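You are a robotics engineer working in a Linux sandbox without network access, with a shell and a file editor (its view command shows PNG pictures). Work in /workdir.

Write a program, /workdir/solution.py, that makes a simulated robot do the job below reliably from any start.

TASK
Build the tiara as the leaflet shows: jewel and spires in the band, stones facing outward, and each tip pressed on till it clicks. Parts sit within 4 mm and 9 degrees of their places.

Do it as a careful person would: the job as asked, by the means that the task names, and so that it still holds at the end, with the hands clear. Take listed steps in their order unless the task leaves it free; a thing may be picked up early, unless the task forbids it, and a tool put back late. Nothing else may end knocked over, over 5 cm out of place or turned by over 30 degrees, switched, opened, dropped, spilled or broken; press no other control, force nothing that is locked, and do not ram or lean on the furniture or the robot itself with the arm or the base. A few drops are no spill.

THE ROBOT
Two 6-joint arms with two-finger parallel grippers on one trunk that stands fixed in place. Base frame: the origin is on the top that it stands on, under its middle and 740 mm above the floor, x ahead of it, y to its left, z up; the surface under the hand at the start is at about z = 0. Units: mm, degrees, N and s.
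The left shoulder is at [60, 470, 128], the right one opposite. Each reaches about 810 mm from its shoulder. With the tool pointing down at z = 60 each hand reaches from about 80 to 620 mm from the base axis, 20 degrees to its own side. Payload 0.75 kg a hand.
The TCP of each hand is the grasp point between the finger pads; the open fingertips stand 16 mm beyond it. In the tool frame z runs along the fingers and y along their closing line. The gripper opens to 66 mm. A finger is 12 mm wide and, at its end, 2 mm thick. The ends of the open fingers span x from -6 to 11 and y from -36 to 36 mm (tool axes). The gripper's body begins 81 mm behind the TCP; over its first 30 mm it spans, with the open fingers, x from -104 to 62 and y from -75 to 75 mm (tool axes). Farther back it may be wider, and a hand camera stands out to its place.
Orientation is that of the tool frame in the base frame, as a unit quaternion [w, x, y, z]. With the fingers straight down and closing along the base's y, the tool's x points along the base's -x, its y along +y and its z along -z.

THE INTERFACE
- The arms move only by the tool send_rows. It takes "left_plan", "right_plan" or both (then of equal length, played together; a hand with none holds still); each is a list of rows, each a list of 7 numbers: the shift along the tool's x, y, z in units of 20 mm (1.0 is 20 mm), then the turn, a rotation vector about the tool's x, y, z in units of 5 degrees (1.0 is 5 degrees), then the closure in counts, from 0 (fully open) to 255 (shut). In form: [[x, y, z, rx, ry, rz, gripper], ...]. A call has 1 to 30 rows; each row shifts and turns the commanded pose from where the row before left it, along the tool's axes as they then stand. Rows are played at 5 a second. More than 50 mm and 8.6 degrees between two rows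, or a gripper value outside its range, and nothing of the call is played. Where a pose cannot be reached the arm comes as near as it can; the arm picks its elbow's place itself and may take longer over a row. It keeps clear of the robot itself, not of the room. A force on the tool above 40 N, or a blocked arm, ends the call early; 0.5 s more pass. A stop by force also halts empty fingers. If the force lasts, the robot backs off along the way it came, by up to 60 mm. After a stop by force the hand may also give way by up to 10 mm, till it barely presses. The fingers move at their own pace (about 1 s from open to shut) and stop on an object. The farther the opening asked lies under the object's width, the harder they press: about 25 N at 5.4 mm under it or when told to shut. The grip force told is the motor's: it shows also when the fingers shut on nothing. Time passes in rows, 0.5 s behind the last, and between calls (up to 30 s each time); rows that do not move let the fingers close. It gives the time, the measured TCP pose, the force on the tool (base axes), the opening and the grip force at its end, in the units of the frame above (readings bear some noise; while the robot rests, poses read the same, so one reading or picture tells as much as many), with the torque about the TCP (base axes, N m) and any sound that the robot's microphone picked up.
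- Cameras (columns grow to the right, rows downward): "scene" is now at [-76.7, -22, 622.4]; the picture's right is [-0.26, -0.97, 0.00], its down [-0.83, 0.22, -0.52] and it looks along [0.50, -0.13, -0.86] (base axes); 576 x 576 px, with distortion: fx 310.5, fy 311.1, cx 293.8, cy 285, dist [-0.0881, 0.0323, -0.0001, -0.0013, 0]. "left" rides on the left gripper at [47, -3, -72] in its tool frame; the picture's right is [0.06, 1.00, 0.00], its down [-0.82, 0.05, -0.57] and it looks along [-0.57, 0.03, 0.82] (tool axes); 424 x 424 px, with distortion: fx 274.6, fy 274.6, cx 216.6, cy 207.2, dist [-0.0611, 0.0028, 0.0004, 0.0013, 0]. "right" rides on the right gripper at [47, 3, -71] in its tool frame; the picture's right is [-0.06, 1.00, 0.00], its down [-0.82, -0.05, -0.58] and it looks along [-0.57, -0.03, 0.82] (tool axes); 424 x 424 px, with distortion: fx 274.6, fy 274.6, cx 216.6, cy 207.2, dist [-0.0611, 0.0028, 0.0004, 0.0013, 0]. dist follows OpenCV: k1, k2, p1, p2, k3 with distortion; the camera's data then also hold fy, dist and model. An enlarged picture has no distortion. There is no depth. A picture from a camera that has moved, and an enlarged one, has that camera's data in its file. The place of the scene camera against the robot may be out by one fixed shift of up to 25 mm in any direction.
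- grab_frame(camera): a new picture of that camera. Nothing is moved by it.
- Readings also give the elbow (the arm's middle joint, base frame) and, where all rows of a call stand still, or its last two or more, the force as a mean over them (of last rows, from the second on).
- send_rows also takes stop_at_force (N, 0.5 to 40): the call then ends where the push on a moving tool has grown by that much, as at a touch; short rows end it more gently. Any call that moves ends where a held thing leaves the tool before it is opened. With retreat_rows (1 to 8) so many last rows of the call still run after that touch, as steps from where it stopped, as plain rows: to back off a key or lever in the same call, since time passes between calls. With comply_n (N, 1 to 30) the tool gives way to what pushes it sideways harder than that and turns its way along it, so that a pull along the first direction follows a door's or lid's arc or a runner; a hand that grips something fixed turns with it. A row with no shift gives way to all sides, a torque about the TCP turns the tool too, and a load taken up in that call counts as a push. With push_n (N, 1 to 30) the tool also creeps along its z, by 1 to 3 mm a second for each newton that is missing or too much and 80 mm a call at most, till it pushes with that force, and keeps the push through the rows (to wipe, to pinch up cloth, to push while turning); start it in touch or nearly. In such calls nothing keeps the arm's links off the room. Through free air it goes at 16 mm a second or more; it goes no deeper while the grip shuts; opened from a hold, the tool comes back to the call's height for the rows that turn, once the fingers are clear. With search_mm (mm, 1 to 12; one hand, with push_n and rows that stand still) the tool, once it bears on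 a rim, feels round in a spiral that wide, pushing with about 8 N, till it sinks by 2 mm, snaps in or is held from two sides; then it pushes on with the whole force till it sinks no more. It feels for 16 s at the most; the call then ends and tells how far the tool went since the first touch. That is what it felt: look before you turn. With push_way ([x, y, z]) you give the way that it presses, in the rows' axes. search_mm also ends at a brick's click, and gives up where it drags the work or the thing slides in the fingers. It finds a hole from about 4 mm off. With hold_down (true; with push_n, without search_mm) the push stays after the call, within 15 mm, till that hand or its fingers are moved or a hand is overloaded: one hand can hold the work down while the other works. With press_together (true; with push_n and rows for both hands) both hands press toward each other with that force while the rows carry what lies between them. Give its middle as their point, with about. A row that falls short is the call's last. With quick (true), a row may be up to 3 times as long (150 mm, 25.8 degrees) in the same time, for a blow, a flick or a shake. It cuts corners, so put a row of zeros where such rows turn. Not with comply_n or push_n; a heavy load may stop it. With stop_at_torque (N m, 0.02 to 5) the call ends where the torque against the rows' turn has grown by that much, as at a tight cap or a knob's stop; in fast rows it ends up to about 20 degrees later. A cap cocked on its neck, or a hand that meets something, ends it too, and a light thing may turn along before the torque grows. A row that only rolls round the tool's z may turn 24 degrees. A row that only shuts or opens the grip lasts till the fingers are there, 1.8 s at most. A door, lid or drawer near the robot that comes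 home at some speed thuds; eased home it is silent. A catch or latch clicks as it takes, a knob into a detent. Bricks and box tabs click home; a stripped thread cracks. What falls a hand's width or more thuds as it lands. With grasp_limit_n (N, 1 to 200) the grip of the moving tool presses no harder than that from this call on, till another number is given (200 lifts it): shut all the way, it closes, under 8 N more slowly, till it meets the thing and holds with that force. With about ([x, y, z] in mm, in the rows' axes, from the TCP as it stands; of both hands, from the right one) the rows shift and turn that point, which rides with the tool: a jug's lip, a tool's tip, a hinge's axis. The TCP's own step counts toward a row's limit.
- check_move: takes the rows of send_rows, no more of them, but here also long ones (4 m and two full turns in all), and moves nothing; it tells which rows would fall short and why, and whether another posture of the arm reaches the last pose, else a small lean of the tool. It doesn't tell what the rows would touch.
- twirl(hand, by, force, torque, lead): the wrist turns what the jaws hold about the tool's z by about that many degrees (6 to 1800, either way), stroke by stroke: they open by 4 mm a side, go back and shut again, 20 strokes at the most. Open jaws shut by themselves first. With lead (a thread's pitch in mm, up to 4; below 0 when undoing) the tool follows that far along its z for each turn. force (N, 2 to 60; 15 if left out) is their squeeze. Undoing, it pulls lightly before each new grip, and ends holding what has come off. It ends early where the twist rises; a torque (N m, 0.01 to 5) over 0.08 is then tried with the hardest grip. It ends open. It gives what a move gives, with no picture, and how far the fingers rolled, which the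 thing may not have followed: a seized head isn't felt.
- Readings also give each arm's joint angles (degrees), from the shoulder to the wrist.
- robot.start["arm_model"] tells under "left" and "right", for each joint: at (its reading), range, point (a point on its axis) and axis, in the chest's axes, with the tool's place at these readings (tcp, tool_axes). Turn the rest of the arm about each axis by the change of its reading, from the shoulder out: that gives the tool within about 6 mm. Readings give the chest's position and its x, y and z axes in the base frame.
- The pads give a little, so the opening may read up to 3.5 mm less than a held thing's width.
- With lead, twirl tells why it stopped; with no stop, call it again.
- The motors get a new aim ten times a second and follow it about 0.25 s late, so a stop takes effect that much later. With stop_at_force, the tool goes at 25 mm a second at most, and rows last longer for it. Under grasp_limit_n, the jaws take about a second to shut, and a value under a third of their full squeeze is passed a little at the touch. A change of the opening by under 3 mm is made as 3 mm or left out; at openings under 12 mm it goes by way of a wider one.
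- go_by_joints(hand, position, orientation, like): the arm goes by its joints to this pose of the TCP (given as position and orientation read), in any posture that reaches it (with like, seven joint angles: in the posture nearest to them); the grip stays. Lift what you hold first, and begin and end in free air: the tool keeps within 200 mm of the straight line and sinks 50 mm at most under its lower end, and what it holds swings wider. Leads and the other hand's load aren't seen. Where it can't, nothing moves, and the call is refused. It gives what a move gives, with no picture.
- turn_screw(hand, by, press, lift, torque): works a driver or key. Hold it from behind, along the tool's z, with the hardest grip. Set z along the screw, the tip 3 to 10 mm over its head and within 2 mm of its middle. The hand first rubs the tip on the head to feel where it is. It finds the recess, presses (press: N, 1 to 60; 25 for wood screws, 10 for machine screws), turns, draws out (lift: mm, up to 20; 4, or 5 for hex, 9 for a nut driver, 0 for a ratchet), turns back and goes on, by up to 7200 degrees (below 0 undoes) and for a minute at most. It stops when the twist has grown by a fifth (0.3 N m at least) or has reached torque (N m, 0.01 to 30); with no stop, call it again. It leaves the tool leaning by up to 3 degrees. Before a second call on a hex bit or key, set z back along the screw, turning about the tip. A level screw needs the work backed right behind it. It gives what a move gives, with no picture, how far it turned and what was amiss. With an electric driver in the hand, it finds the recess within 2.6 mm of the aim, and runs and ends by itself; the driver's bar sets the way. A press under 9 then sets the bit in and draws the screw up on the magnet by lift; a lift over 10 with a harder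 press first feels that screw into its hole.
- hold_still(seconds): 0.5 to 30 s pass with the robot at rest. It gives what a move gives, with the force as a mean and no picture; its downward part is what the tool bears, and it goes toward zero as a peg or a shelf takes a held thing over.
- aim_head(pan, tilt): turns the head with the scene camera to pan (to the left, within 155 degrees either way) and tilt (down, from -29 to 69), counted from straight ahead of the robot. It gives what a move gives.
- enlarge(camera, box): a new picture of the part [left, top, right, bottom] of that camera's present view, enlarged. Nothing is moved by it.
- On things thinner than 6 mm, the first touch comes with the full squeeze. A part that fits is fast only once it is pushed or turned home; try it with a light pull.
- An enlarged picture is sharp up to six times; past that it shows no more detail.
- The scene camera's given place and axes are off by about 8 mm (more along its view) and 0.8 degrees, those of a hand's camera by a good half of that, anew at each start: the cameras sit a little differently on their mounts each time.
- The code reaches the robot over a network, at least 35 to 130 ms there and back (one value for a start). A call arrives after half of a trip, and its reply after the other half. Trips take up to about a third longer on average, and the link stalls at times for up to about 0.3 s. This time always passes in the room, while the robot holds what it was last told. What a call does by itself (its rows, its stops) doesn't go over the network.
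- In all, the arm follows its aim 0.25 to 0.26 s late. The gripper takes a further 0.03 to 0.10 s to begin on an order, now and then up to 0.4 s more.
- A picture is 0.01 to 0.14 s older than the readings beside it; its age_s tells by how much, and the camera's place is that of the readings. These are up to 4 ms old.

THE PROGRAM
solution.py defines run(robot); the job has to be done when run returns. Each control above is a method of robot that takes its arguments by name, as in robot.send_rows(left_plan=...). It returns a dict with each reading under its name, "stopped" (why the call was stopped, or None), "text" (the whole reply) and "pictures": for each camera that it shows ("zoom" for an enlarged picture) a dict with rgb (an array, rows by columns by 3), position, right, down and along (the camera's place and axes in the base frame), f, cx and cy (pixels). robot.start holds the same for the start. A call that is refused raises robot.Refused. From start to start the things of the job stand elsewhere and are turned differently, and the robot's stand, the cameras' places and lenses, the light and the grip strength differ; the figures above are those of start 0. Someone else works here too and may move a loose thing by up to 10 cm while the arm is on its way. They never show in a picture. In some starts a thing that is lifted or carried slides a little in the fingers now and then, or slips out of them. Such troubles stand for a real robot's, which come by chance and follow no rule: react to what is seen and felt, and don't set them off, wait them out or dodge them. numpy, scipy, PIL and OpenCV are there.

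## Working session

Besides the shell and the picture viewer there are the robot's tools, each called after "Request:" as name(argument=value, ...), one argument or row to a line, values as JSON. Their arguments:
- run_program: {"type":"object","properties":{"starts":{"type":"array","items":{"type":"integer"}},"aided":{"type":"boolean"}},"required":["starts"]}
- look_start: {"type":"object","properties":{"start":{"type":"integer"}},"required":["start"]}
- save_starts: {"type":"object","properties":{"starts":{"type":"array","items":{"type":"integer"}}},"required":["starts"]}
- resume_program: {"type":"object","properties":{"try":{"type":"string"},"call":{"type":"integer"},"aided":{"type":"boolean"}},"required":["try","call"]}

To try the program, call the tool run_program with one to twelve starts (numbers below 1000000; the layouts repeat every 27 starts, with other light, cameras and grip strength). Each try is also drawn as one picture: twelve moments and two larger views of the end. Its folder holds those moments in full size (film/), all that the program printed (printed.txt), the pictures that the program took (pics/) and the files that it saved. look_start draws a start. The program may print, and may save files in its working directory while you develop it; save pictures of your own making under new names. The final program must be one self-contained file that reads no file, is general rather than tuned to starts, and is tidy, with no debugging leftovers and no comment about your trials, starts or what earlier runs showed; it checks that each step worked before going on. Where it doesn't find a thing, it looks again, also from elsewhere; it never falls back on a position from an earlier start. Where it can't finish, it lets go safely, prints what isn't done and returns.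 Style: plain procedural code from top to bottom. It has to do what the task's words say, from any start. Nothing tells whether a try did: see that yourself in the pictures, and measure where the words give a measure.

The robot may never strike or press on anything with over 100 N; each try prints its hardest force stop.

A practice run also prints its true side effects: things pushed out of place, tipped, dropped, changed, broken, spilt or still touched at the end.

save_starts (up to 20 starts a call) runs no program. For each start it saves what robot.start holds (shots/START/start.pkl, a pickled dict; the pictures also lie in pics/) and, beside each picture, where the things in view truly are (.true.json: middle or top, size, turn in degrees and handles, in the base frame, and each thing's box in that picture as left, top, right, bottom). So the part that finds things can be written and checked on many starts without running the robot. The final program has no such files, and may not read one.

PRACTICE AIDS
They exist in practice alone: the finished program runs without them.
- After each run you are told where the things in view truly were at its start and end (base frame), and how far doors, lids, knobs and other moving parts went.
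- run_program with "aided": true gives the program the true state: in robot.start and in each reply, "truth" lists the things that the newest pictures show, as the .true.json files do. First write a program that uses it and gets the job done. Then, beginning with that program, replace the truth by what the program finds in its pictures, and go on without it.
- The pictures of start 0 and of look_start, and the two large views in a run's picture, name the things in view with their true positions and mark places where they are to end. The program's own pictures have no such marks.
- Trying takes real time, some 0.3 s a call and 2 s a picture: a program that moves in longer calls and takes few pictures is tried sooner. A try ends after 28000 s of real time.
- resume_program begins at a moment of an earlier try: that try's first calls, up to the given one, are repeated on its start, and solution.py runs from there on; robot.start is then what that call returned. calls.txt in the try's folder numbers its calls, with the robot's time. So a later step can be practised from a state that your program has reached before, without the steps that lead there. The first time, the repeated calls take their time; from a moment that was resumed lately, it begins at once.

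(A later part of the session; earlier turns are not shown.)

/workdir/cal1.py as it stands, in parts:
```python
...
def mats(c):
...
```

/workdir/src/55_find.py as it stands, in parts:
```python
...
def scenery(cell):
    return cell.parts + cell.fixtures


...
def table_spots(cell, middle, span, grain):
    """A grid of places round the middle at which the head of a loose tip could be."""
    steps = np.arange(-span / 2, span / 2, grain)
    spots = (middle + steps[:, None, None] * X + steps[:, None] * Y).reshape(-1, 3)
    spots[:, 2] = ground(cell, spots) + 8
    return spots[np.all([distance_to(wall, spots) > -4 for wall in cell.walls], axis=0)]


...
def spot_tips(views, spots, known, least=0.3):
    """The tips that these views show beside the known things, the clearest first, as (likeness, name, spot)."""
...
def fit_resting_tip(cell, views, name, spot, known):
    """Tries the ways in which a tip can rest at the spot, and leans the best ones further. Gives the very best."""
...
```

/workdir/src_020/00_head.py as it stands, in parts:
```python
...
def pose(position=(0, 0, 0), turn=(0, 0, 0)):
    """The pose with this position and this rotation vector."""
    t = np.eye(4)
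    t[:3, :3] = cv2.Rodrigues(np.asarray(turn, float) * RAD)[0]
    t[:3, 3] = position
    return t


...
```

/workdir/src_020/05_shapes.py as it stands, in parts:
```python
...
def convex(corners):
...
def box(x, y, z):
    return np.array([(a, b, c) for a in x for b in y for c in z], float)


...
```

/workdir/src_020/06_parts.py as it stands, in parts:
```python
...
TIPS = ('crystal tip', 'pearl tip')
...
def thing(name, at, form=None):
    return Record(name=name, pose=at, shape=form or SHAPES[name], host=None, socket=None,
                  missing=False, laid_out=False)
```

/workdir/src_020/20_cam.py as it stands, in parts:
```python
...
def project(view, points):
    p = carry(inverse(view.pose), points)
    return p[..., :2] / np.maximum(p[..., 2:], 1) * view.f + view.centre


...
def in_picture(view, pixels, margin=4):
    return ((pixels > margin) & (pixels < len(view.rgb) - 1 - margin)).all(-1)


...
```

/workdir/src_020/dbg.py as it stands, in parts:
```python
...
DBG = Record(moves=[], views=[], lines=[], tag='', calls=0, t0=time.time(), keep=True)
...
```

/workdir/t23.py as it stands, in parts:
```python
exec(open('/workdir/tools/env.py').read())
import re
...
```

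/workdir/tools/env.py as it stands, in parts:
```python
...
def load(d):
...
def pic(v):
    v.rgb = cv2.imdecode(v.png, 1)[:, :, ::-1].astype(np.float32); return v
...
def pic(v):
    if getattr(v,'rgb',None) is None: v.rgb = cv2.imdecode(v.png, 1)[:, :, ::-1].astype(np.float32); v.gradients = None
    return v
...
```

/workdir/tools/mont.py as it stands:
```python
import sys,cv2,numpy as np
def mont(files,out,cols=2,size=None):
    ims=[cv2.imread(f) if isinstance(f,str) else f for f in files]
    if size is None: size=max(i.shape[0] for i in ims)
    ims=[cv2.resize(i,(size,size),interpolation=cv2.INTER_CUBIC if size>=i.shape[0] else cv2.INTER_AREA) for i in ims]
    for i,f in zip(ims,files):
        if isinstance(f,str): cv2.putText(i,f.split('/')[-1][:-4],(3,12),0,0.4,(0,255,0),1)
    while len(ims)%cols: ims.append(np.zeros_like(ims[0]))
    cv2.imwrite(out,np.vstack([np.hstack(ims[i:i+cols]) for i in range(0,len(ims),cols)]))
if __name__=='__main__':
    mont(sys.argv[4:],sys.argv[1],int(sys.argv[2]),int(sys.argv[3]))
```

```bash
cd /workdir; cat src/06_parts.py src/50_room.py src/70_setup.py src/40_fit.py
```

```text
# ---------------------------------------------------------------- the kit and the hand
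# The jewel and the spires have their origin under the tab and their stones toward x. A tip has its
# origin under the collar. The band has its origin under the ring's centre and its front toward x.

SOCKET_TOP, SEAT, HOLDER_TOP, HOLDER_SEAT, PIN = 17.1, 4.0, 14.1, 2.2, 6.0
SOCKETS = {k: pose(turn=Z * 22 * k) @ pose((72, 0, 0)) for k in range(-4, 5)} | {'front': pose((81.25, 0, 0))}
HEIGHTS = {'front jewel': 38.4, 'tallest spire': 87.2, 'tall spire': 74.7, 'medium spire': 64.5,
           'short spire': 55.6, 'shortest spire': 46.6, 'crystal tip': 17.0, 'pearl tip': 15.3}
SPIRES = ('tallest spire', 'tall spire', 'medium spire', 'short spire', 'shortest spire')
FLATS = ('front jewel', *SPIRES)
TIPS = ('crystal tip', 'pearl tip')
INSERTIONS = [('front jewel', 'front')] + [(SPIRES[abs(k)], k) for k in (0, 1, -1, 2, -2, 3, -3, 4, -4)]
PRESSINGS = [('crystal tip', k) for k in (0, 2, -2, 4, -4)] + [('pearl tip', k) for k in (1, -1, 3, -3)]
NOWHERE = pose(-500 * Z)
HOLDERS = [pose((-69.8 + 68 * row, 70 - 47 * column, 0), Z * 180)
           for row, columns in enumerate((4, 4, 2)) for column in range(columns)]
PEGS = [pose((x, y, 0)) for x in (-60, 0, 60) for y in (-50, 0, 50)]


def band_shape():
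    def wall(angles, radius, height):
        return [[heading(angle) * r + Z * z for angle in pair for r in (radius - 1.85, radius + 1.85)
                 for z in (0, height)] for pair in zip(angles, angles[1:])]
    solids = [carry(socket, box((-4.65, 4.65), (-7.15, 7.15), (0, SOCKET_TOP))) for socket in SOCKETS.values()]
    solids += wall(np.arange(-88, 89, 22), 74.3, 15)
    solids += wall(np.linspace(90, 146, 5), 73.8, 9) + wall(np.linspace(-90, -146, 5), 73.8, 9)
    return shape(solids, [(carry(socket, rectangle(3.37, 5.85, SOCKET_TOP)), Z) for socket in SOCKETS.values()])


def spire_shape(height):
    top = height - PIN
    outline = zip((6.85, 10.5, 7.6, 4.0), 13.8 + (top - 13.8) * np.array([0, 0.39, 0.72, 1]))
    return shape([plate(outline, 1.95), plate([(4.6, 0), (4.6, 14)], 1.95),
                  lathed([(1.55, top - 1), (1.55, height - 1), (0.95, height)], 12)])


def jewel_shape():
    stone = carry(pose((0, 0, 26), Y * 90), lathed([(9.9, 1.9), (5.5, 7)], 12))
    return shape([plate([(5.1, 13.6), (12.4, 20.9), (12.4, 31.1), (5.1, 38.4)], 2), stone,
                  plate([(4.6, 0), (4.6, 14)], 1.95)])


def tip_shape(profile):
    return shape([lathed([(5, 0), (5, 3)]), lathed(profile)], [(lathed([(2.8, 0)]), -Z)])


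SHAPES = {name: spire_shape(HEIGHTS[name]) for name in SPIRES} | {
    'front jewel': jewel_shape(), 'band': band_shape(),
    'crystal tip': tip_shape([(4.6, 2.8), (6.92, 5.25), (6.92, 12.8), (5, 15.8), (0.2, 17.1)]),
    'pearl tip': tip_shape([(4.6, 2.8), (7, 5), (7, 11), (5.4, 14), (2.2, 15.3)]),
    'holder': shape([box((-5.5, 5.5), (-8.1, 8.1), (0, HOLDER_TOP))], [(rectangle(2.4, 5.2, HOLDER_TOP), Z)]),
    'peg': shape([lathed([(5.5, 0), (5.5, 4)]), lathed([(1.4, 3), (1.4, 9)], 8)])}

FINGER_END = np.array([3.55, 0, 15.5])
FINGER_SECTIONS = [[(-1.5, 0, 15.5), (8.6, 0, 15.5), (-1.5, 1.65, 15.5), (8.6, 1.65, 15.5)],
                   [(-15.3, 4.1, -22), (15.8, 4.1, -22), (-18, 15.8, -22), (17, 15.8, -22)],
                   box((-28, 26), (6.5, 29), [-45]), box((-30, 32), (6.5, 31), [-78])]
FINGER_TIP = shape([np.vstack(FINGER_SECTIONS[:2])])
FINGER_ROOT = shape([np.vstack(FINGER_SECTIONS[1:])], spacing=2)
SIDE_CAMERA = [(x, y, z) for x, z in ((-100, -92), (-114, -118), (-55, -148), (-44, -118)) for y in (-27, 27)]
HAND = shape([box((-33, 29), (-81, 81), (-105, -74)), box((25, 67), (-16, 16), (-102, -69)), SIDE_CAMERA,
              box((-44, 44), (-44, 44), (-225, -100))], spacing=4)
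FOREARM = shape([box((-33, 33), (-45, 45), (-33, 290))], spacing=6)
UPPER_ARM = shape([carry(pose(turn=Y * 11.2), lathed([(45, 150), (62, 290), (62, 320), (30, 360)], 12))], spacing=6)


def thing(name, at, form=None):
    return Record(name=name, pose=at, shape=form or SHAPES[name], host=None, socket=None,
                  missing=False, laid_out=False)


# ---------------------------------------------------------------- the room, and keeping clear of it
LEAFLET_SLOPE = 0.5

def straight_edge(along, across):
    """The line across = a + b * along that most of the samples lie on, and those samples."""
    pairs = np.random.default_rng(0).integers(len(along), size=(200, 2)).T
    slopes = (across[pairs[0]] - across[pairs[1]]) / (along[pairs[0]] - along[pairs[1]] + 0.01)
    on_line = np.abs(across[pairs[0], None] + slopes[:, None] * (along - along[pairs[0], None]) - across) < 3
    on_line = on_line[np.argmax(on_line.sum(1) * (np.abs(slopes) < 0.25))]
    return np.polyfit(along[on_line], across[on_line], 1)[::-1], along[on_line]


def find_room(cell):
    """Finds the fixed things: the robot's feet, the leaflet behind and the wall on the right."""
    view = look(cell, None)
    blue = hue_maps(view)[0]
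    far = cell.mats[BAND_MAT][0, 3] + 125
    paper, points = top_view(view, blue, 0, (far, far + 260), (-480, 200), 2)
    paper = paper > 0.22
    ahead = np.cumsum(paper, 0)
    foot = paper[:-20] & (ahead[20:] - ahead[:-20] > 16)
    columns = foot.any(0)
    if columns.sum() < 80:
        return False
    (x, slope), ys = straight_edge(points[0, columns, 1], points[foot.argmax(0)[columns], 0, 0])
    leaflet = [(x + slope * y + back, y, z) for y in (ys.min() - 12, 900)
               for back, z in ((-4, 0), (LEAFLET_SLOPE * 300 - 4, 300), (500, 300), (500, 0))]
    plaster, points = top_view(view, blue, 0, (220, 520), (-760, -540), 2)
    plaster, points = plaster[:, ::-1] > 0.17, points[:, ::-1]
    beside = np.cumsum(plaster, 1)
    foot = plaster[:, :-12] & (beside[:, 12:] - beside[:, :-12] > 10)
    rows = foot.any(1)
    (y, slant), _ = straight_edge(points[rows, 0, 0], points[0, foot.argmax(1)[rows], 1]) if rows.sum() > 50 \
        else ((-760, 0), None)
    wall = [(x, y + slant * x + back, z) for x in (-400, 900) for back in (4, -300) for z in (0, 900)]
    note('room', 'leaflet x %.0f slope %.2f y %.0f..%.0f' % (x, slope, ys.min(), ys.max()), 'wall %.0f %.2f' % (y, slant))  #DBG
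    feet = [carry(pose(arm.links[0][:3, 3] * [1, 1, 0]), lathed([(radius, 0), (radius, height)], 24))
            for arm in cell.arms for radius, height in ((119, 70), (60, 160))]
    pole = [lathed([(62, 0), (62, 30), (40, 60)], 8), lathed([(40, 0), (40, 700)], 8)]
    other_kit = carry(cell.mats[SPIRE_MAT], box((-130, 330), (112, 500), (-8, 20)))
    cell.walls = [convex(corners) for corners in [leaflet, wall, other_kit, *feet, *pole]]
    return True


def lay_out_mats(cell):
    """Puts the mats, with their holders and pegs and what stands in them, where the filter has them."""
    mats = [carry(mat, box((-x - 4, x + 4), (-y - 4, y + 4), (-30, 0)))
            for mat, (x, y) in zip(cell.mats, MAT_HALF_SIZES)]
    cell.floors = [convex(corners) for corners in [box((-900, 900), (-900, 900), (-300, 0)), *mats]]
    places = [cell.mats[SPIRE_MAT] @ holder for holder in HOLDERS] + [cell.mats[TIP_MAT] @ peg for peg in PEGS]
    for fixture, place in zip(cell.fixtures, places):
        put(cell, fixture, place)


def put(cell, part, at):
    """Notes the part's new pose, and with it the poses of all that sits on the part."""
    for guest in cell.parts:
        if guest.host is part:
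            put(cell, guest, at @ inverse(part.pose) @ guest.pose)
    part.pose = at


def ground(cell, points):
    """The height of the mat or the table under the points."""
    below = np.asarray(points) * [1, 1, 0] - 10 * Z
    return MAT_TOP * np.any([distance_to(mat, below) < 0 for mat in cell.floors[1:]], axis=0)


def limbs(arm, q=None, opening=None):
    """The arm's moving parts, as things."""
    frames = chain(arm.bent_links, arm.q if q is None else q)
    q = arm.q if q is None else q
    jaws = [frames[-1] @ np.diag([1, side, 1, 1]) @ pose(Y * (arm.opening if opening is None else opening) / 2)
            for side in (1, -1)]
    return [thing('finger', jaw, form) for form in (FINGER_TIP, FINGER_ROOT) for jaw in jaws] + [
        thing('hand', frames[-1], HAND), thing('forearm', frames[2] @ pose(turn=Y * q[2]), FOREARM),
        thing('upper arm', frames[1] @ pose(turn=Y * q[1]), UPPER_ARM)]


def cloud_of(things):
    return np.vstack([np.zeros((0, 3))] + [carry(each.pose, each.shape.cloud) for each in things])


def with_guests(cell, part):
    return [part] + [each for guest in cell.parts if guest.host is part for each in with_guests(cell, guest)]


def others_than(cell, *parts):
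    """All that stands about, but for these parts and what sits on them."""
    but = [id(each) for part in parts if part for each in with_guests(cell, part)]
    return [each for each in cell.fixtures + cell.parts if id(each) not in but]


def other_arm(cell, arm):
    return cell.left if arm is cell.right else cell.right


def obstacles(cell, arm):
    """Points on all that stands about, and on the other arm."""
    return cloud_of(others_than(cell, arm.load) + limbs(other_arm(cell, arm)))


def distance_from(things, cloud, limit=25.0):
    """How near the points come to the things, up to the limit."""
    for each in things:
        local = carry(inverse(each.pose), cloud)
        local = local[(np.abs(local - each.shape.middle) < each.shape.half + max(limit, 0)).all(1)]
        if len(local):
            limit = min(limit, *(distance_to(solid, local).min() for solid in each.shape.solids))
    return limit


def clearance(cell, moving, cloud, limit=25.0):
    """How near the moving things come to the points or to the room, up to the limit."""
    points = cloud_of(moving)
    for solid in cell.floors + cell.walls:
        limit = min(limit, distance_to(solid, points).min())
    return distance_from(moving, cloud, limit) if limit > 0 else limit


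def joint_room(arm, q):
    """How many degrees the joints are from their limits, from a stretched elbow and from a straight wrist."""
    return min(q[1] + 95, 68 - q[1], (q[2] - 24) * 1.5, 168 - q[2], 170 - abs(q[3]), q[4] - 16, 122 - q[4],
               171 - abs(q[5]))


# ---------------------------------------------------------------- getting ready

# Views of the mats for each arm: mat, point on it, the tool's azimuth and lean.
SURVEY = {
    'right': [(BAND_MAT, (-40, -90), 180, 0), (BAND_MAT, (-60, 80), 150, -15), (TIP_MAT, (-70, 20), 90, -10),
              (BAND_MAT, (0, -90), -20, -20), (BAND_MAT, (-70, -60), -60, 10), (SPIRE_MAT, (-20, -70), -90, 25),
              (BAND_MAT, (-60, 20), -120, 20)],
    'left': [(SPIRE_MAT, (-40, -70), 180, 0), (SPIRE_MAT, (-60, -20), -150, -15), (SPIRE_MAT, (-70, 60), -90, -10),
             (SPIRE_MAT, (0, 0), 20, -20), (SPIRE_MAT, (-70, -60), 60, 10), (BAND_MAT, (-20, 60), 90, 25),
             (SPIRE_MAT, (-60, 40), 120, 20)]}


def calibrate_fingers(cell, arm):
    """Updates the filter with where the arm's camera sees its open fingers. Tells whether it saw them well."""
    tool = tool_of(arm)
    corners = np.vstack(FINGER_SECTIONS[:2]) + Y * arm.opening / 2
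    fingers = thing('fingers', tool, shape([corners, corners * [1, -1, 1]]))
    views = [look(cell, arm, carry(tool, (0, side * (arm.opening / 2 + 3), 8)), 36) for side in (1, -1)]
    for view in views:
        view.limbs = []
    if fit(views, fingers, [], freedom(tool, (1, 1, 1), (0.2, 0.2, 0.3)), 0.02) < 0.5:
        return False
    miss = carry(inverse(tool) @ fingers.pose, FINGER_END) - FINGER_END
    seen = carry(inverse(arm.mount), FINGER_END)
    rates = np.zeros((3, len(cell.state)))
    rates[:, ERRORS_AT[arm.name]][:, -6:] = -arm.mount[:3, :3] @ np.hstack([np.eye(3), np.cross(np.eye(3), seen).T * RAD])
    gain = cell.covariance @ rates.T @ np.linalg.inv(rates @ cell.covariance @ rates.T + np.eye(3) * 0.12 ** 2)
    cell.covariance = cell.covariance - gain @ rates @ cell.covariance
    use_state(cell, cell.state + gain @ miss)
    return True


def survey(cell, arm):
    """Calibrates an arm and its camera from several views of the mats."""
    good, fingers_seen = 0, False
    for mat, (x, y), azimuth, lean in SURVEY[arm.name]:
        for aside in (0, -40, 40, -80, 80):
            target = facing(arm, carry(cell.mats[mat], (x, y + aside, 0)), azimuth, lean, 270)
            target[2, 3], target[0, 3] = max(target[2, 3], 160), min(target[0, 3], 330)
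            if feasible(cell, arm, target, obstacles(cell, arm), margin=20) is not None:
                travel(cell, arm, target)
                good += calibrate(cell, look(cell, arm))
                fingers_seen = fingers_seen or good >= 4 and calibrate_fingers(cell, arm)
                break
    park(cell, arm)
    if good < 3 or not (fingers_seen or calibrate_fingers(cell, arm)):
        raise Trouble('the %s arm could not be calibrated' % arm.name)


def find_workplace(cell):
    """Finds the mats and the room with the scene camera, turning the head if need be."""
    for aim in (None, (-22, 58), (-12, 52), (-30, 64)):
        if aim:
            cell.robot.aim_head(pan=aim[0], tilt=aim[1])
            cell.scene_given = picture_pose(cell.robot.grab_frame(camera='scene')['pictures']['scene'])
        start_filter(cell)
        if find_mats(cell):
            for mat in range(3):
                calibrate(cell, look(cell, None, cell.mats[mat][:3, 3], 330))
            if find_room(cell):
                return
    raise Trouble('the mats and the leaflet were not found')


def get_ready(cell):
    """Clears the scene camera's view, finds the mats and the room, and calibrates all three cameras."""
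    for arm, y in ((cell.left, 400), (cell.right, -410)):
        path = [arm.q - [0, 7, 0, 0, 0, 0], joints_for(arm, tool_pose((310, y, 240), 180))]
        follow(cell, arm, path, 32, FULL_OPENING, free=False)
    find_workplace(cell)
    cell.fixtures = [thing('holder', np.eye(4)) for _ in HOLDERS] + [thing('peg', np.eye(4)) for _ in PEGS]
    for arm in cell.arms:
        lay_out_mats(cell)
        cell.parts = [thing(SPIRES[0], holder.pose) for holder in free_holders(cell)]      # stand-ins, to keep clear of
        survey(cell, arm)
        find_room(cell)
    cell.band = thing('band', NOWHERE)
    cell.band.missing = True
    cell.parts = [cell.band] + [thing(name, NOWHERE) for name, _ in INSERTIONS]


# ---------------------------------------------------------------- finding a known shape by its edges

def hidden(points, eye, things, margin):
    """Which points the things, grown by the margin, hide from the eye."""
    result = np.zeros(len(points), bool)
    if not len(points):
        return result
    middle = points.mean(0)
    axis, radius = unit(middle - eye), np.linalg.norm(points - middle, axis=1).max()
    for thing in things:
        offset = carry(thing.pose, thing.shape.middle) - eye
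        if np.linalg.norm(offset - axis * (offset @ axis)) > radius + np.linalg.norm(thing.shape.half):
            continue
        back = inverse(thing.pose)
        local, source = carry(back, points), carry(back, eye)
        sight = unit(local - source)
        for solid in thing.shape.solids:
            near = np.flatnonzero(np.linalg.norm(np.cross(sight, solid.middle - source), axis=1) < solid.radius + 2)
            if len(near):
                at_point = local[near] @ solid.planes[:, :3].T + solid.planes[:, 3] - margin
                slope = solid.planes[:, :3] @ source + solid.planes[:, 3] - margin - at_point + 1e-9
                crossing = -at_point / slope
                enter = np.where(slope < 0, crossing, 0).max(1)
                result[near] |= np.maximum(enter, 0) < np.where(slope > 0, crossing, 1).min(1).clip(None, 1)
    return result


def visible_edges(view, thing, others):
    """Indices of the thing's edge points that should show in this view."""
    form, eye = thing.shape, view.pose[:3, 3]
    facing = (form.faces * unit(carry(inverse(thing.pose), eye) - form.points)[:, None]).sum(2)
    index = np.flatnonzero((facing.max(1) > 0) & ((facing.min(1) < 0) | form.crease))
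    index = index[in_picture(view, project(view, carry(thing.pose, form.points[index])))]
    index = index[::len(index) // 700 + 1]
    points = carry(thing.pose, form.points[index])
    return index[~hidden(points, eye, [thing], -0.03) & ~hidden(points, eye, others + view.limbs, 0.3)]


def edge_peaks(view, pixels, normals, reach):
    """The strength (0 to 1) and the exact offset of edges along each pixel's normal, at every whole offset."""
    if view.gradients is None:
        soft = cv2.GaussianBlur(np.sqrt(view.rgb + 10) * 22, (0, 0), 0.9)
        gx, gy = cv2.Sobel(soft, -1, 1, 0) / 8, cv2.Sobel(soft, -1, 0, 1) / 8
        view.gradients = np.dstack([(gx * gx).mean(2), (gx * gy).mean(2), (gy * gy).mean(2)])
    steps = np.arange(-reach - 1, reach + 2)
    xx, xy, yy = sample(view.gradients, pixels[:, None] + steps[:, None] * normals[:, None]).transpose(2, 0, 1)
    nx, ny = normals.T[..., None]
    across = np.maximum(xx * nx * nx + 2 * xy * nx * ny + yy * ny * ny, 0)
    clarity = np.clip((across - 4 * (xx + yy - across)) / (across + 12), 0, 1)[:, 1:-1]
    before, here, after = (np.sqrt(across[:, k:len(steps) - 2 + k]) for k in range(3))
    offsets = steps[1:-1] + np.clip((after - before) / (4 * here - 2 * before - 2 * after + 1e-6), -0.5, 0.5)
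    return clarity * (here > before) * (here >= after), offsets


def edge_table(views, thing, indices, spread, slack, reach=None):
    """Edges near the thing's outline in all views, and how the outline moves with each unknown."""
    rates, places = [], []
    for k, (view, index) in enumerate(zip(views, indices)):
        points = carry(thing.pose, thing.shape.points[index])
        pixels = project(view, points)
        ahead = project(view, points + 0.1 * thing.shape.tangents[index] @ thing.pose[:3, :3].T)
        normals = unit(ahead - pixels) @ [[0, 1], [-1, 0]]
        rate = np.zeros((len(index), spread.shape[1] + 2 * len(views)))
        rate[:, :spread.shape[1]] = pixel_rates(view, points, normals, thing.pose[:3, 3]) @ spread
        scale = view.f / np.linalg.norm(thing.pose[:3, 3] - view.pose[:3, 3])
        rate[:, spread.shape[1] + 2 * k:][:, :2] = normals * scale * slack
        rates.append(rate)
        places.append((view, pixels, normals))
    rates = np.vstack(rates)
    reach = reach or int(min(3 * np.linalg.norm(rates, axis=1).max() + 4, 90))
    strengths, offsets = zip(*[edge_peaks(*place, reach) for place in places])
    return rates, np.vstack(strengths), np.vstack(offsets)


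def settle(rates, strengths, offsets, guess, base, widths):
    """Pulls the outline onto the nearest edges. The unknowns count from base, in units of their spread."""
    rows = np.arange(len(rates))
    for width in widths:
        misses = offsets - (rates @ guess)[:, None]
        fitness = strengths * np.exp(-0.5 * (misses / width) ** 2)
        best = fitness.argmax(1)
        weights = fitness[rows, best] / (2 * width ** 2 + 1)
        total = rates.T @ (rates * weights[:, None]) + np.eye(len(guess))
        guess = guess + np.linalg.solve(total, rates.T @ (weights * misses[rows, best]) - guess - base)
    return guess, fitness.max(1), total


def freedom(axes, shifts, turns, pivot=(0, 0, 0)):
    """The ways in which a pose may be off: shifts along and turns about the axes, round a pivot offset from it."""
    axes = axes[:3, :3]
    return np.block([[axes * shifts, np.cross(pivot, axes.T).T * RAD * turns], [0 * axes, axes * turns]])


def fit(views, thing, others, spread, slack=0.15):
    """Moves the thing to where its edges show in the views. Gives the share of them that is borne out."""
    others, thing.support = [each for each in others if each is not thing], 0.0
    indices = [visible_edges(view, thing, others) for view in views]
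    if sum(map(len, indices)) < 12:
        return 0.0
    rates, strengths, offsets = edge_table(views, thing, indices, spread, slack)
    reach, size = strengths.shape[1] // 2, rates.shape[1]
    width = max(reach / 14, 1.2)
    few = np.arange(0, len(rates), len(rates) // 200 + 1)
    blurred = np.minimum(gaussian_filter1d(strengths[few], width, axis=1) * width * 2.5, 1)
    blurred[:, [0, -1]] = 0
    guesses = np.random.default_rng(0).normal(size=(3000, size)) * np.linspace(0, 1.3, 3000)[:, None] ** 0.25
    columns = np.clip(np.rint(guesses @ rates[few].T).astype(int) + reach, 0, 2 * reach)
    scores = blurred[np.arange(len(few)), columns].mean(1)
    trials = [settle(rates, strengths, offsets, guesses[k], 0, np.geomspace(2 * width, 1.2, 6))
              for k in [0, *np.argsort(-scores)[:7]]]
    step = max(trials, key=lambda trial: trial[1].mean() - 0.002 * trial[0] @ trial[0])[0]
    start, unknowns, count = thing.pose, np.zeros(size), spread.shape[1]
    for widths in ((2.5, 1.8, 1.3), (1.5, 1.1, 1.0)):
        unknowns[:count] += step[:count]
        thing.pose = nudged(start, spread @ unknowns[:count])
        indices = [visible_edges(view, thing, others) for view in views]
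        if sum(map(len, indices)) < 12:
            return 0.0
        table = edge_table(views, thing, indices, spread, slack, int(6 + 40 * slack))
        step, fitness, total = settle(*table, step * (np.arange(size) >= count), unknowns, widths)
    thing.pose = nudged(start, spread @ (unknowns + step)[:count])
    for view, slip in zip(views, step[count:].reshape(-1, 2) * slack):
        view.slip = slip
    thing.doubt = spread @ np.linalg.inv(total)[:count, :count] @ spread.T
    thing.support = (fitness - 0.25).sum()
    log_fit(views, thing, indices, fitness, start, step[count:] * slack)  #DBG
    return fitness.mean()
```

```bash
cd /workdir; export OMP_NUM_THREADS=1; cat tools/ed.py; ls runs | tail -30; grep -E "TROUBLE|LACK" runs/020_start4[12]/notes.txt | cut -c1-150 | head -40
```

```text
def sub(f,a,b):
    f=f if '/' in f or f.endswith('.py') else __import__('glob').glob('/workdir/src/%s*.py'%f)[0]
    s=open(f).read(); assert s.count(a)>=1,(f,a); open(f,'w').write(s.replace(a,b))
def func(f,name,text):
    """replaces a whole top-level function"""
    import re
    f=__import__('glob').glob('/workdir/src/%s*.py'%f)[0]; s=open(f).read()
    m=re.search(r'^def %s\(.*?(?=^\S|\Z)'%name,s,re.S|re.M); assert m,name
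    open(f,'w').write(s[:m.start()]+(text.strip('\n')+'\n\n\n' if text.strip() else '')+s[m.end():])
012_start17
013_start10
013_start17
013_start3
014_start17
015_start0
015_start10
015_start13
015_start2
015_start3
015_start8
016_start17
017_start0
017_start13
017_start17
018_start13
019_start31
019_start32
019_start33
019_start34
019_start36
019_start38
019_start39
019_start41
020_start33
020_start34
020_start39
020_start41
020_start42
020_start43
runs/020_start41/notes.txt:[729 v324] TROUBLE the crystal tip is not where it was
runs/020_start41/notes.txt:[796 v385] TROUBLE the crystal tip is not where it was
runs/020_start41/notes.txt:[1011 v503] TROUBLE the crystal tip does not go onto its pin
runs/020_start41/notes.txt:[1195 v609] TROUBLE the crystal tip is not held as it was
runs/020_start41/notes.txt:[1333 v694] TROUBLE the crystal tip is not held as it was
runs/020_start41/notes.txt:[1438 v767] TROUBLE the crystal tip is not held as it was
runs/020_start41/notes.txt:[1526 v831] TROUBLE the crystal tip is not held as it was
runs/020_start41/notes.txt:[1600 v892] TROUBLE the crystal tip is not where it was
runs/020_start42/notes.txt:[114 v78] LACK [] [0, 1]
runs/020_start42/notes.txt:[198 v127] LACK [] [0, 1]
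runs/020_start42/notes.txt:[749 v352] LACK [] [0, 1]
runs/020_start42/notes.txt:[835 v403] LACK [] [0, 2]
runs/020_start42/notes.txt:[1194 v511] TROUBLE the pearl tip has slid too far in the fingers
runs/020_start42/notes.txt:[1262 v569] LACK [] [0, 1]
runs/020_start42/notes.txt:[1348 v620] LACK [] [0, 2]
runs/020_start42/notes.txt:[1435 v647] TROUBLE no pearl tip was found
runs/020_start42/notes.txt:[1498 v705] LACK [] [0, 1]
runs/020_start42/notes.txt:[1584 v756] LACK [] [0, 2]
runs/020_start42/notes.txt:[1584 v756] TROUBLE no pearl tip was found
runs/020_start42/notes.txt:[1644 v814] LACK [] [0, 1]
runs/020_start42/notes.txt:[1730 v865] LACK [] [0, 2]
runs/020_start42/notes.txt:[1730 v865] TROUBLE no pearl tip was found
runs/020_start42/notes.txt:[1790 v923] LACK [] [0, 1]
runs/020_start42/notes.txt:[1876 v974] LACK [] [0, 2]
runs/020_start42/notes.txt:[1933 v1029] LACK [] [0, 1]
runs/020_start42/notes.txt:[2019 v1080] LACK [] [0, 2]
runs/020_start42/notes.txt:[2076 v1135] LACK [] [0, 1]
runs/020_start42/notes.txt:[2162 v1186] LACK [] [0, 2]
runs/020_start42/notes.txt:[2219 v1241] LACK [] [0, 1]
runs/020_start42/notes.txt:[2305 v1292] LACK [] [0, 2]
```

```bash
cd /workdir; export OMP_NUM_THREADS=1; cat > t24.py <<'E'
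exec(open('/workdir/tools/env.py').read())
d=sys.argv[1]; a,b=map(int,sys.argv[2:4])
cell,V,M=load(d)
vs=[pic(v) for v in V[a:b] if v.tag=='stock']
cell.walls.append(convex(box((cell.mats[1][0,3]+260,1200),(-520,900),(0,300))))
known=[p for p in scenery(cell) if not (p.name in TIPS and p.socket is None)]
t=time.time()
spots=table_spots(cell,np.array([290,-190,0]),900,1.5)
print([(v.index,v.arm and v.arm.name[0],int(v.f)) for v in vs])
crops=[]
for v in vs:
    if v.arm:
        t=time.time()
        F=spot_tips([v],spots,known,0.2)
        print(v.index,'%.1fs'%(time.time()-t),[(round(float(l),2),n[0],s[:2].round().tolist()) for l,n,s in F])
        for l,n,s in F:
            r=7.3*v.f/np.linalg.norm(s-v.pose[:3,3])
            im=cv2.resize(cv2.getRectSubPix(v.rgb,(int(r*5),int(r*5)),tuple(project(v,s)))[...,::-1],(96,96)).astype(np.uint8); cv2.putText(im,'%d %s%.2f'%(v.index%100,n[0],l),(1,10),0,.38,(0,255,255),1); crops.append(im)
crops+=[0*crops[0]]*(-len(crops)%14)
cv2.imwrite('v/s.png',np.vstack([np.hstack(crops[i:i+14]) for i in range(0,len(crops),14)]))
E
python t24.py runs/020_start42 1241 1292
```

```text
[(1241, 'l', 420), (1242, 'l', 417), (1243, 'l', 419), (1244, 'l', 419), (1245, 'l', 417), (1246, 'l', 419), (1247, 'l', 712), (1248, 'r', 415), (1249, 'r', 417), (1250, 'r', 420), (1251, 'r', 420), (1252, 'r', 417), (1253, 'r', 414), (1254, 'r', 419), (1255, 'r', 415), (1256, 'r', 565), (1257, 'l', 997), (1258, 'r', 417), (1259, None, 1488), (1260, 'l', 1605), (1261, None, 1494), (1262, 'l', 1599), (1263, 'r', 629), (1264, None, 1494), (1265, 'l', 1603), (1266, 'r', 776), (1267, None, 1495), (1268, 'l', 1626), (1269, 'r', 699), (1270, None, 1490), (1271, 'l', 1630), (1272, 'r', 994), (1273, None, 1495), (1274, 'l', 1607), (1275, 'r', 798), (1276, None, 1487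), (1277, 'l', 1634), (1278, 'r', 933), (1279, None, 1484), (1280, 'l', 1615), (1281, 'r', 1269), (1282, None, 1491), (1283, 'l', 1617), (1284, 'r', 1597), (1285, None, 1488), (1286, 'l', 1613), (1287, 'r', 1174), (1288, None, 1484), (1289, 'l', 1599), (1290, 'r', 1001), (1291, None, 1482)]
1241 0.2s [(0.31, 'p', [221.0, 190.0]), (0.3, 'p', [222.0, 114.0]), (0.21, 'p', [221.0, 137.0]), (0.21, 'p', [220.0, 162.0])]
1242 0.1s [(0.28, 'p', [227.0, 113.0]), (0.23, 'p', [227.0, 172.0]), (0.21, 'p', [227.0, 138.0])]
1243 0.1s []
1244 0.2s [(0.29, 'p', [160.0, -42.0]), (0.28, 'p', [160.0, -26.0]), (0.27, 'p', [161.0, -100.0]), (0.25, 'p', [161.0, -84.0]), (0.24, 'p', [161.0, -58.0]), (0.21, 'p', [202.0, 2.0])]
1245 0.1s []
1246 0.2s [(0.41, 'c', [476.0, -98.0]), (0.38, 'c', [478.0, -55.0]), (0.34, 'c', [480.0, -76.0]), (0.27, 'c', [479.0, 40.0]), (0.25, 'c', [480.0, -40.0]), (0.21, 'p', [474.0, 0.0]), (0.2, 'p', [476.0, 107.0])]
1247 0.7s [(0.31, 'p', [227.0, 128.0]), (0.31, 'p', [166.0, -79.0]), (0.29, 'p', [164.0, -19.0]), (0.28, 'c', [172.0, -142.0]), (0.22, 'p', [166.0, -46.0]), (0.22, 'c', [188.0, -74.0]), (0.21, 'p', [227.0, 148.0])]
1248 0.2s [(0.41, 'c', [190.0, -72.0]), (0.38, 'p', [154.0, -270.0]), (0.36, 'c', [216.0, -154.0]), (0.3, 'p', [158.0, -58.0]), (0.28, 'p', [161.0, -247.0]), (0.25, 'p', [158.0, -103.0]), (0.23, 'p', [160.0, -76.0]), (0.22, 'p', [161.0, -90.0])]
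1249 0.1s [(0.25, 'c', [302.0, -162.0])]
1250 0.2s [(0.46, 'c', [478.0, -236.0]), (0.36, 'c', [482.0, -216.0]), (0.31, 'c', [482.0, -265.0]), (0.29, 'c', [479.0, -109.0]), (0.25, 'p', [470.0, -82.0]), (0.22, 'p', [472.0, -224.0])]
1251 0.2s [(0.58, 'p', [154.0, -266.0]), (0.38, 'p', [206.0, -416.0]), (0.3, 'p', [161.0, -252.0]), (0.29, 'p', [161.0, -326.0]), (0.27, 'p', [161.0, -280.0]), (0.22, 'p', [161.0, -295.0])]
1252 0.1s []
1253 0.1s [(0.35, 'c', [478.0, -228.0]), (0.34, 'c', [482.0, -248.0]), (0.3, 'c', [482.0, -199.0]), (0.21, 'p', [473.0, -312.0])]
1254 0.1s []
1255 0.1s []
1256 0.8s [(0.36, 'p', [227.0, 162.0]), (0.33, 'p', [227.0, 132.0]), (0.33, 'p', [228.0, 98.0]), (0.33, 'p', [166.0, -110.0]), (0.3, 'p', [167.0, -258.0]), (0.27, 'p', [204.0, 0.0]), (0.27, 'c', [170.0, -66.0]), (0.23, 'p', [-28.0, 118.0]), (0.2, 'p', [254.0, 119.0])]
1257 0.5s [(0.46, 'c', [172.0, -144.0]), (0.31, 'p', [166.0, -80.0]), (0.25, 'c', [188.0, -78.0]), (0.23, 'c', [296.0, -307.0]), (0.23, 'p', [146.0, -301.0])]
1258 0.4s [(0.64, 'c', [300.0, -162.0]), (0.56, 'c', [186.0, -100.0]), (0.33, 'p', [222.0, 106.0]), (0.33, 'p', [222.0, 131.0]), (0.32, 'p', [222.0, 172.0]), (0.28, 'p', [222.0, 152.0]), (0.25, 'c', [312.0, -152.0]), (0.24, 'p', [466.0, 11.0]), (0.22, 'p', [470.0, 50.0]), (0.21, 'p', [162.0, -108.0]), (0.21, 'p', [479.0, 23.0]), (0.2, 'p', [466.0, 65.0]), (0.2, 'p', [466.0, 92.0])]
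1260 0.3s [(0.39, 'c', [172.0, -144.0]), (0.26, 'p', [166.0, -79.0]), (0.26, 'p', [164.0, -24.0]), (0.23, 'p', [146.0, -300.0]), (0.23, 'c', [188.0, -78.0])]
1262 0.3s [(0.42, 'c', [172.0, -144.0]), (0.27, 'p', [146.0, -301.0]), (0.26, 'c', [188.0, -78.0]), (0.26, 'p', [166.0, -79.0])]
1263 0.1s [(0.37, 'c', [186.0, -100.0]), (0.21, 'p', [162.0, -60.0])]
1265 0.2s [(0.41, 'c', [172.0, -144.0]), (0.28, 'p', [148.0, -295.0]), (0.27, 'p', [166.0, -79.0]), (0.23, 'c', [188.0, -78.0])]
1266 0.1s [(0.35, 'c', [186.0, -100.0]), (0.23, 'p', [160.0, -60.0]), (0.21, 'p', [158.0, -34.0])]
1268 0.3s [(0.45, 'c', [172.0, -144.0]), (0.28, 'c', [188.0, -78.0]), (0.27, 'p', [154.0, -272.0]), (0.21, 'p', [168.0, -79.0])]
1269 0.1s [(0.35, 'c', [186.0, -100.0])]
1271 0.2s [(0.39, 'c', [172.0, -144.0]), (0.29, 'p', [166.0, -79.0]), (0.27, 'p', [154.0, -272.0]), (0.27, 'p', [162.0, -22.0])]
1272 0.1s [(0.2, 'p', [162.0, -60.0]), (0.2, 'p', [160.0, -46.0])]
1274 0.3s [(0.27, 'p', [154.0, -272.0]), (0.25, 'c', [296.0, -307.0])]
1275 0.1s [(0.39, 'c', [300.0, -162.0])]
1277 0.3s [(0.21, 'p', [320.0, -240.0]), (0.21, 'c', [296.0, -307.0])]
1278 0.1s [(0.36, 'c', [300.0, -162.0])]
1280 0.2s [(0.36, 'c', [172.0, -144.0]), (0.29, 'p', [164.0, -78.0]), (0.28, 'p', [148.0, -295.0]), (0.25, 'p', [162.0, -22.0])]
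1281 0.1s []
1283 0.2s [(0.37, 'p', [166.0, -80.0]), (0.33, 'c', [172.0, -144.0]), (0.26, 'p', [148.0, -295.0])]
1284 0.1s []
1286 0.4s [(0.23, 'p', [320.0, -240.0]), (0.22, 'p', [360.0, -338.0]), (0.21, 'c', [296.0, -306.0]), (0.2, 'p', [272.0, -151.0])]
1287 0.1s [(0.37, 'c', [300.0, -162.0])]
1289 0.3s [(0.22, 'c', [296.0, -307.0])]
1290 0.1s [(0.37, 'c', [300.0, -162.0])]
```

View /workdir/v/s.png

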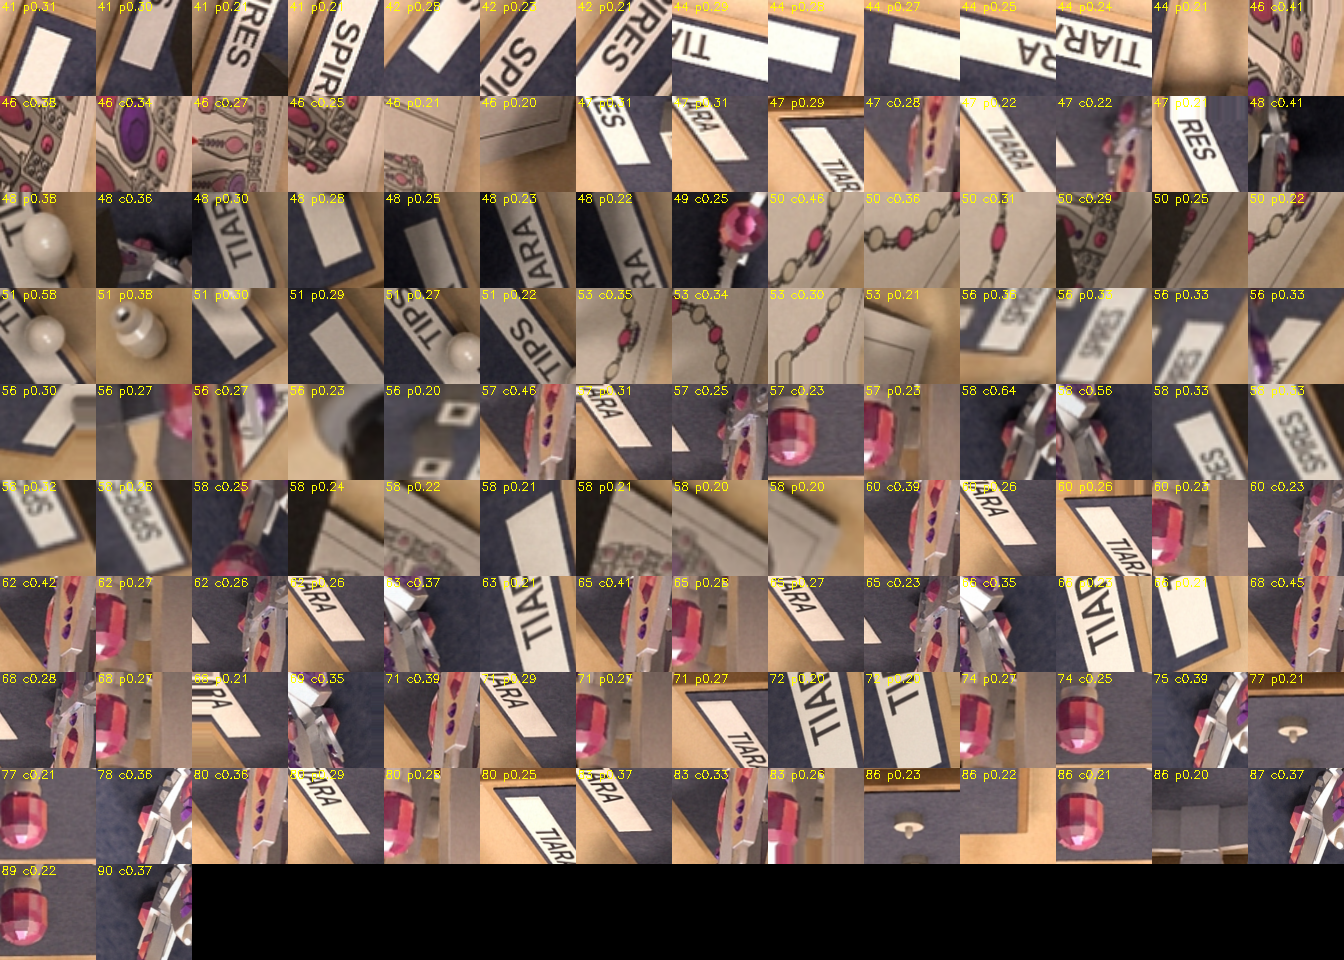

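```bash
cd /workdir; export OMP_NUM_THREADS=1; cat > t25.py <<'E'
exec(open('/workdir/tools/env.py').read())
DBG.keep=False
d=sys.argv[1]; a,b=map(int,sys.argv[2:4])
cell,V,M=load(d)
vs=[pic(v) for v in V[a:b] if v.tag=='stock' and (v.arm is None and v.f<1200 or v.arm and v.f<425)]
print([(v.index,v.arm and v.arm.name[0],int(v.f)) for v in vs])
cell.walls.append(convex(box((cell.mats[1][0,3]+260,1200),(-520,900),(0,300))))
known=[p for p in scenery(cell) if not (p.name in TIPS and p.socket is None)]
spots=table_spots(cell,np.array([290,-190,0]),900,1.5)
for group in [[v for v in vs if not v.arm]]+[[v] for v in vs if v.arm]:
    for l,n,s in spot_tips(group,spots,known,0.3):
        t=time.time()
        near=sorted([v for v in vs if in_picture(v,project(v,s),20)],key=lambda v:np.linalg.norm(v.pose[:3,3]-s)/v.f)
        near=[v for v in near if not v.arm][:1]+[v for v in near if v.arm][:2]
        tip=fit_resting_tip(cell,near,n,s,known)
        print(group[0].index,'%.2f'%l,n[0],s[:2].round(),'score %.2f support %.0f'%(tip.score,tip.support),[v.index for v in near],'%.1fs'%(time.time()-t))
E
python t25.py runs/020_start42 1186 1259
```

```text
[(1187, None, 1164), (1188, None, 1198), (1241, 'l', 420), (1242, 'l', 417), (1243, 'l', 419), (1244, 'l', 419), (1245, 'l', 417), (1246, 'l', 419), (1248, 'r', 415), (1249, 'r', 417), (1250, 'r', 420), (1251, 'r', 420), (1252, 'r', 417), (1253, 'r', 414), (1254, 'r', 419), (1255, 'r', 415), (1258, 'r', 417)]
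1187 0.31 p [ 156. -102.] score 0.34 support 26 [1188, 1248, 1244] 0.7s
1187 0.30 p [220. 188.] score 0.27 support -6 [1187, 1241, 1242] 0.5s
1241 0.31 p [221. 190.] score 0.27 support -6 [1187, 1241, 1242] 0.5s
1246 0.41 c [476. -98.] score 0.25 support -0 [1188, 1250, 1246] 0.5s
1246 0.38 c [478. -55.] score 0.31 support 31 [1188, 1246, 1250] 0.5s
1246 0.34 c [480. -76.] score 0.29 support -3 [1188, 1250, 1246] 0.5s
1248 0.41 c [190. -72.] score 0.22 support -7 [1188, 1244, 1248] 0.8s
1248 0.38 p [ 154. -270.] score 0.48 support 51 [1251, 1248] 0.4s
1248 0.36 c [ 216. -154.] score 0.34 support 16 [1188, 1248, 1249] 0.8s
1248 0.30 p [158. -58.] score 0.35 support 45 [1188, 1244, 1248] 0.7s
1250 0.46 c [ 478. -236.] score 0.33 support 16 [1253, 1250] 0.4s
1250 0.36 c [ 482. -216.] score 0.22 support -14 [1250, 1253] 0.4s
1250 0.31 c [ 482. -265.] score 0.26 support 6 [1253, 1250] 0.4s
1251 0.58 p [ 154. -266.] score 0.48 support 52 [1251, 1248] 0.4s
1251 0.38 p [ 206. -416.] score 0.51 support 53 [1251] 0.2s
1253 0.35 c [ 478. -228.] score 0.31 support 8 [1250, 1253] 0.4s
1253 0.34 c [ 482. -248.] score 0.21 support -16 [1253, 1250] 0.4s
1253 0.30 c [ 482. -199.] score 0.20 support -12 [1250] 0.2s
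1258 0.64 c [ 300. -162.] score 0.37 support 16 [1188, 1249, 1258] 0.7s
1258 0.56 c [ 186. -100.] score 0.29 support -8 [1188, 1248, 1258] 0.8s
1258 0.33 p [222. 106.] score 0.23 support -22 [1187, 1241, 1242] 0.5s
1258 0.33 p [222. 131.] score 0.26 support -12 [1187, 1241, 1242] 0.5s
1258 0.32 p [222. 172.] score 0.29 support 8 [1187, 1241, 1242] 0.5s
```

```bash
cd /workdir; export OMP_NUM_THREADS=1; cat > t26.py <<'E'
exec(open('/workdir/tools/env.py').read())
DBG.keep=False
for d in sys.argv[1:]:
    cell,V,M=load(d)
    if not hasattr(cell,'fixtures'): continue
    vs=[v for v in V if v.tag=='stock' and v.arm is None]
    if len(vs)<18: continue
    vs=[pic(v) for v in vs[3:18]]
    F=[f for f in cell.fits if f['name']=='band' and f['views'][0]<vs[-1].index+6]
    band=thing('band',max(F,key=lambda f:f['fitness'].mean())['pose'])
    cell.walls.append(convex(box((cell.mats[1][0,3]+260,1200),(-520,900),(0,300))))
    known=[band]+cell.fixtures+[thing('tallest spire',h.pose) for h in cell.fixtures if h.name=='holder']
    out={'c':[],'p':[]}
    for l,n,s in spot_tips(vs,table_spots(cell,np.array([290,-190,0]),900,1.5),known,0.28):
        near=[v for v in vs if in_picture(v,project(v,s),30)]
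        tip=fit_resting_tip(cell,near[:2],n,s,known)
        out[n[0]].append('%d/%d'%(100*l,100*tip.score))
    print(d[5:],'C',' '.join(out['c']),'| P',' '.join(out['p']),flush=True)
E
(python t26.py runs/019_start3[1268] runs/019_start41 > o1.txt 2>&1 &  python t26.py runs/020_start* > o2.txt 2>&1; wait); cat o1.txt o2.txt
```

```text
019_start31 C 92/42 87/52 83/43 81/40 81/36 | P 87/83 69/52 55/40 49/66 32/54 31/61 29/28 28/49 28/58
019_start32 C 96/51 95/48 94/49 91/47 85/60 46/20 39/50 36/53 30/13 | P 74/79 71/54 57/43 48/46 32/19 30/49 30/20 30/26 29/44
019_start36 C 97/47 96/49 95/38 90/43 85/50 69/48 65/38 62/43 62/39 58/27 41/26 38/23 | P 78/64 76/49 64/56 54/44 32/48 31/50 29/26
019_start38 C 95/42 93/56 91/50 87/46 84/38 54/42 | P 80/56 78/66 67/74 63/58 31/31 31/47 29/26 28/42
019_start41 C 98/34 96/35 94/42 90/44 86/53 34/45 | P 83/72 71/47 63/69 58/47 32/26 31/47 31/30 30/52 29/45 29/37 29/37 28/28
020_start33 C 93/38 90/43 83/41 78/38 74/40 43/39 42/40 34/33 32/25 30/30 28/40 | P 79/67 74/63 72/71 65/43 32/46 31/25 30/31 30/46 29/42 28/41
020_start34 C 96/49 96/49 91/53 90/47 80/55 33/25 33/20 | P 74/66 66/57 54/39 51/44 29/33 28/37 28/25 28/45 28/27 28/38
020_start39 C 96/39 94/38 92/44 88/52 87/40 33/65 | P 84/67 68/50 65/41 64/51 29/26 28/28
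020_start41 C 99/34 96/36 94/43 90/45 86/53 43/45 | P 82/73 67/69 66/48 55/47 31/39 30/43 30/47 29/51 29/37 29/26 29/37 28/28 28/28
020_start42 C 93/41 91/40 90/42 88/52 84/54 40/28 38/43 35/28 30/26 30/26 28/48 | P 62/47 56/47 54/51 40/37 32/28 30/36 29/24 29/31 28/34
020_start43 C 95/53 94/66 93/42 91/51 84/47 34/34 | P 73/77 59/50 59/51 55/56 32/30 31/28 31/34 30/26 29/28 29/35 28/31
```

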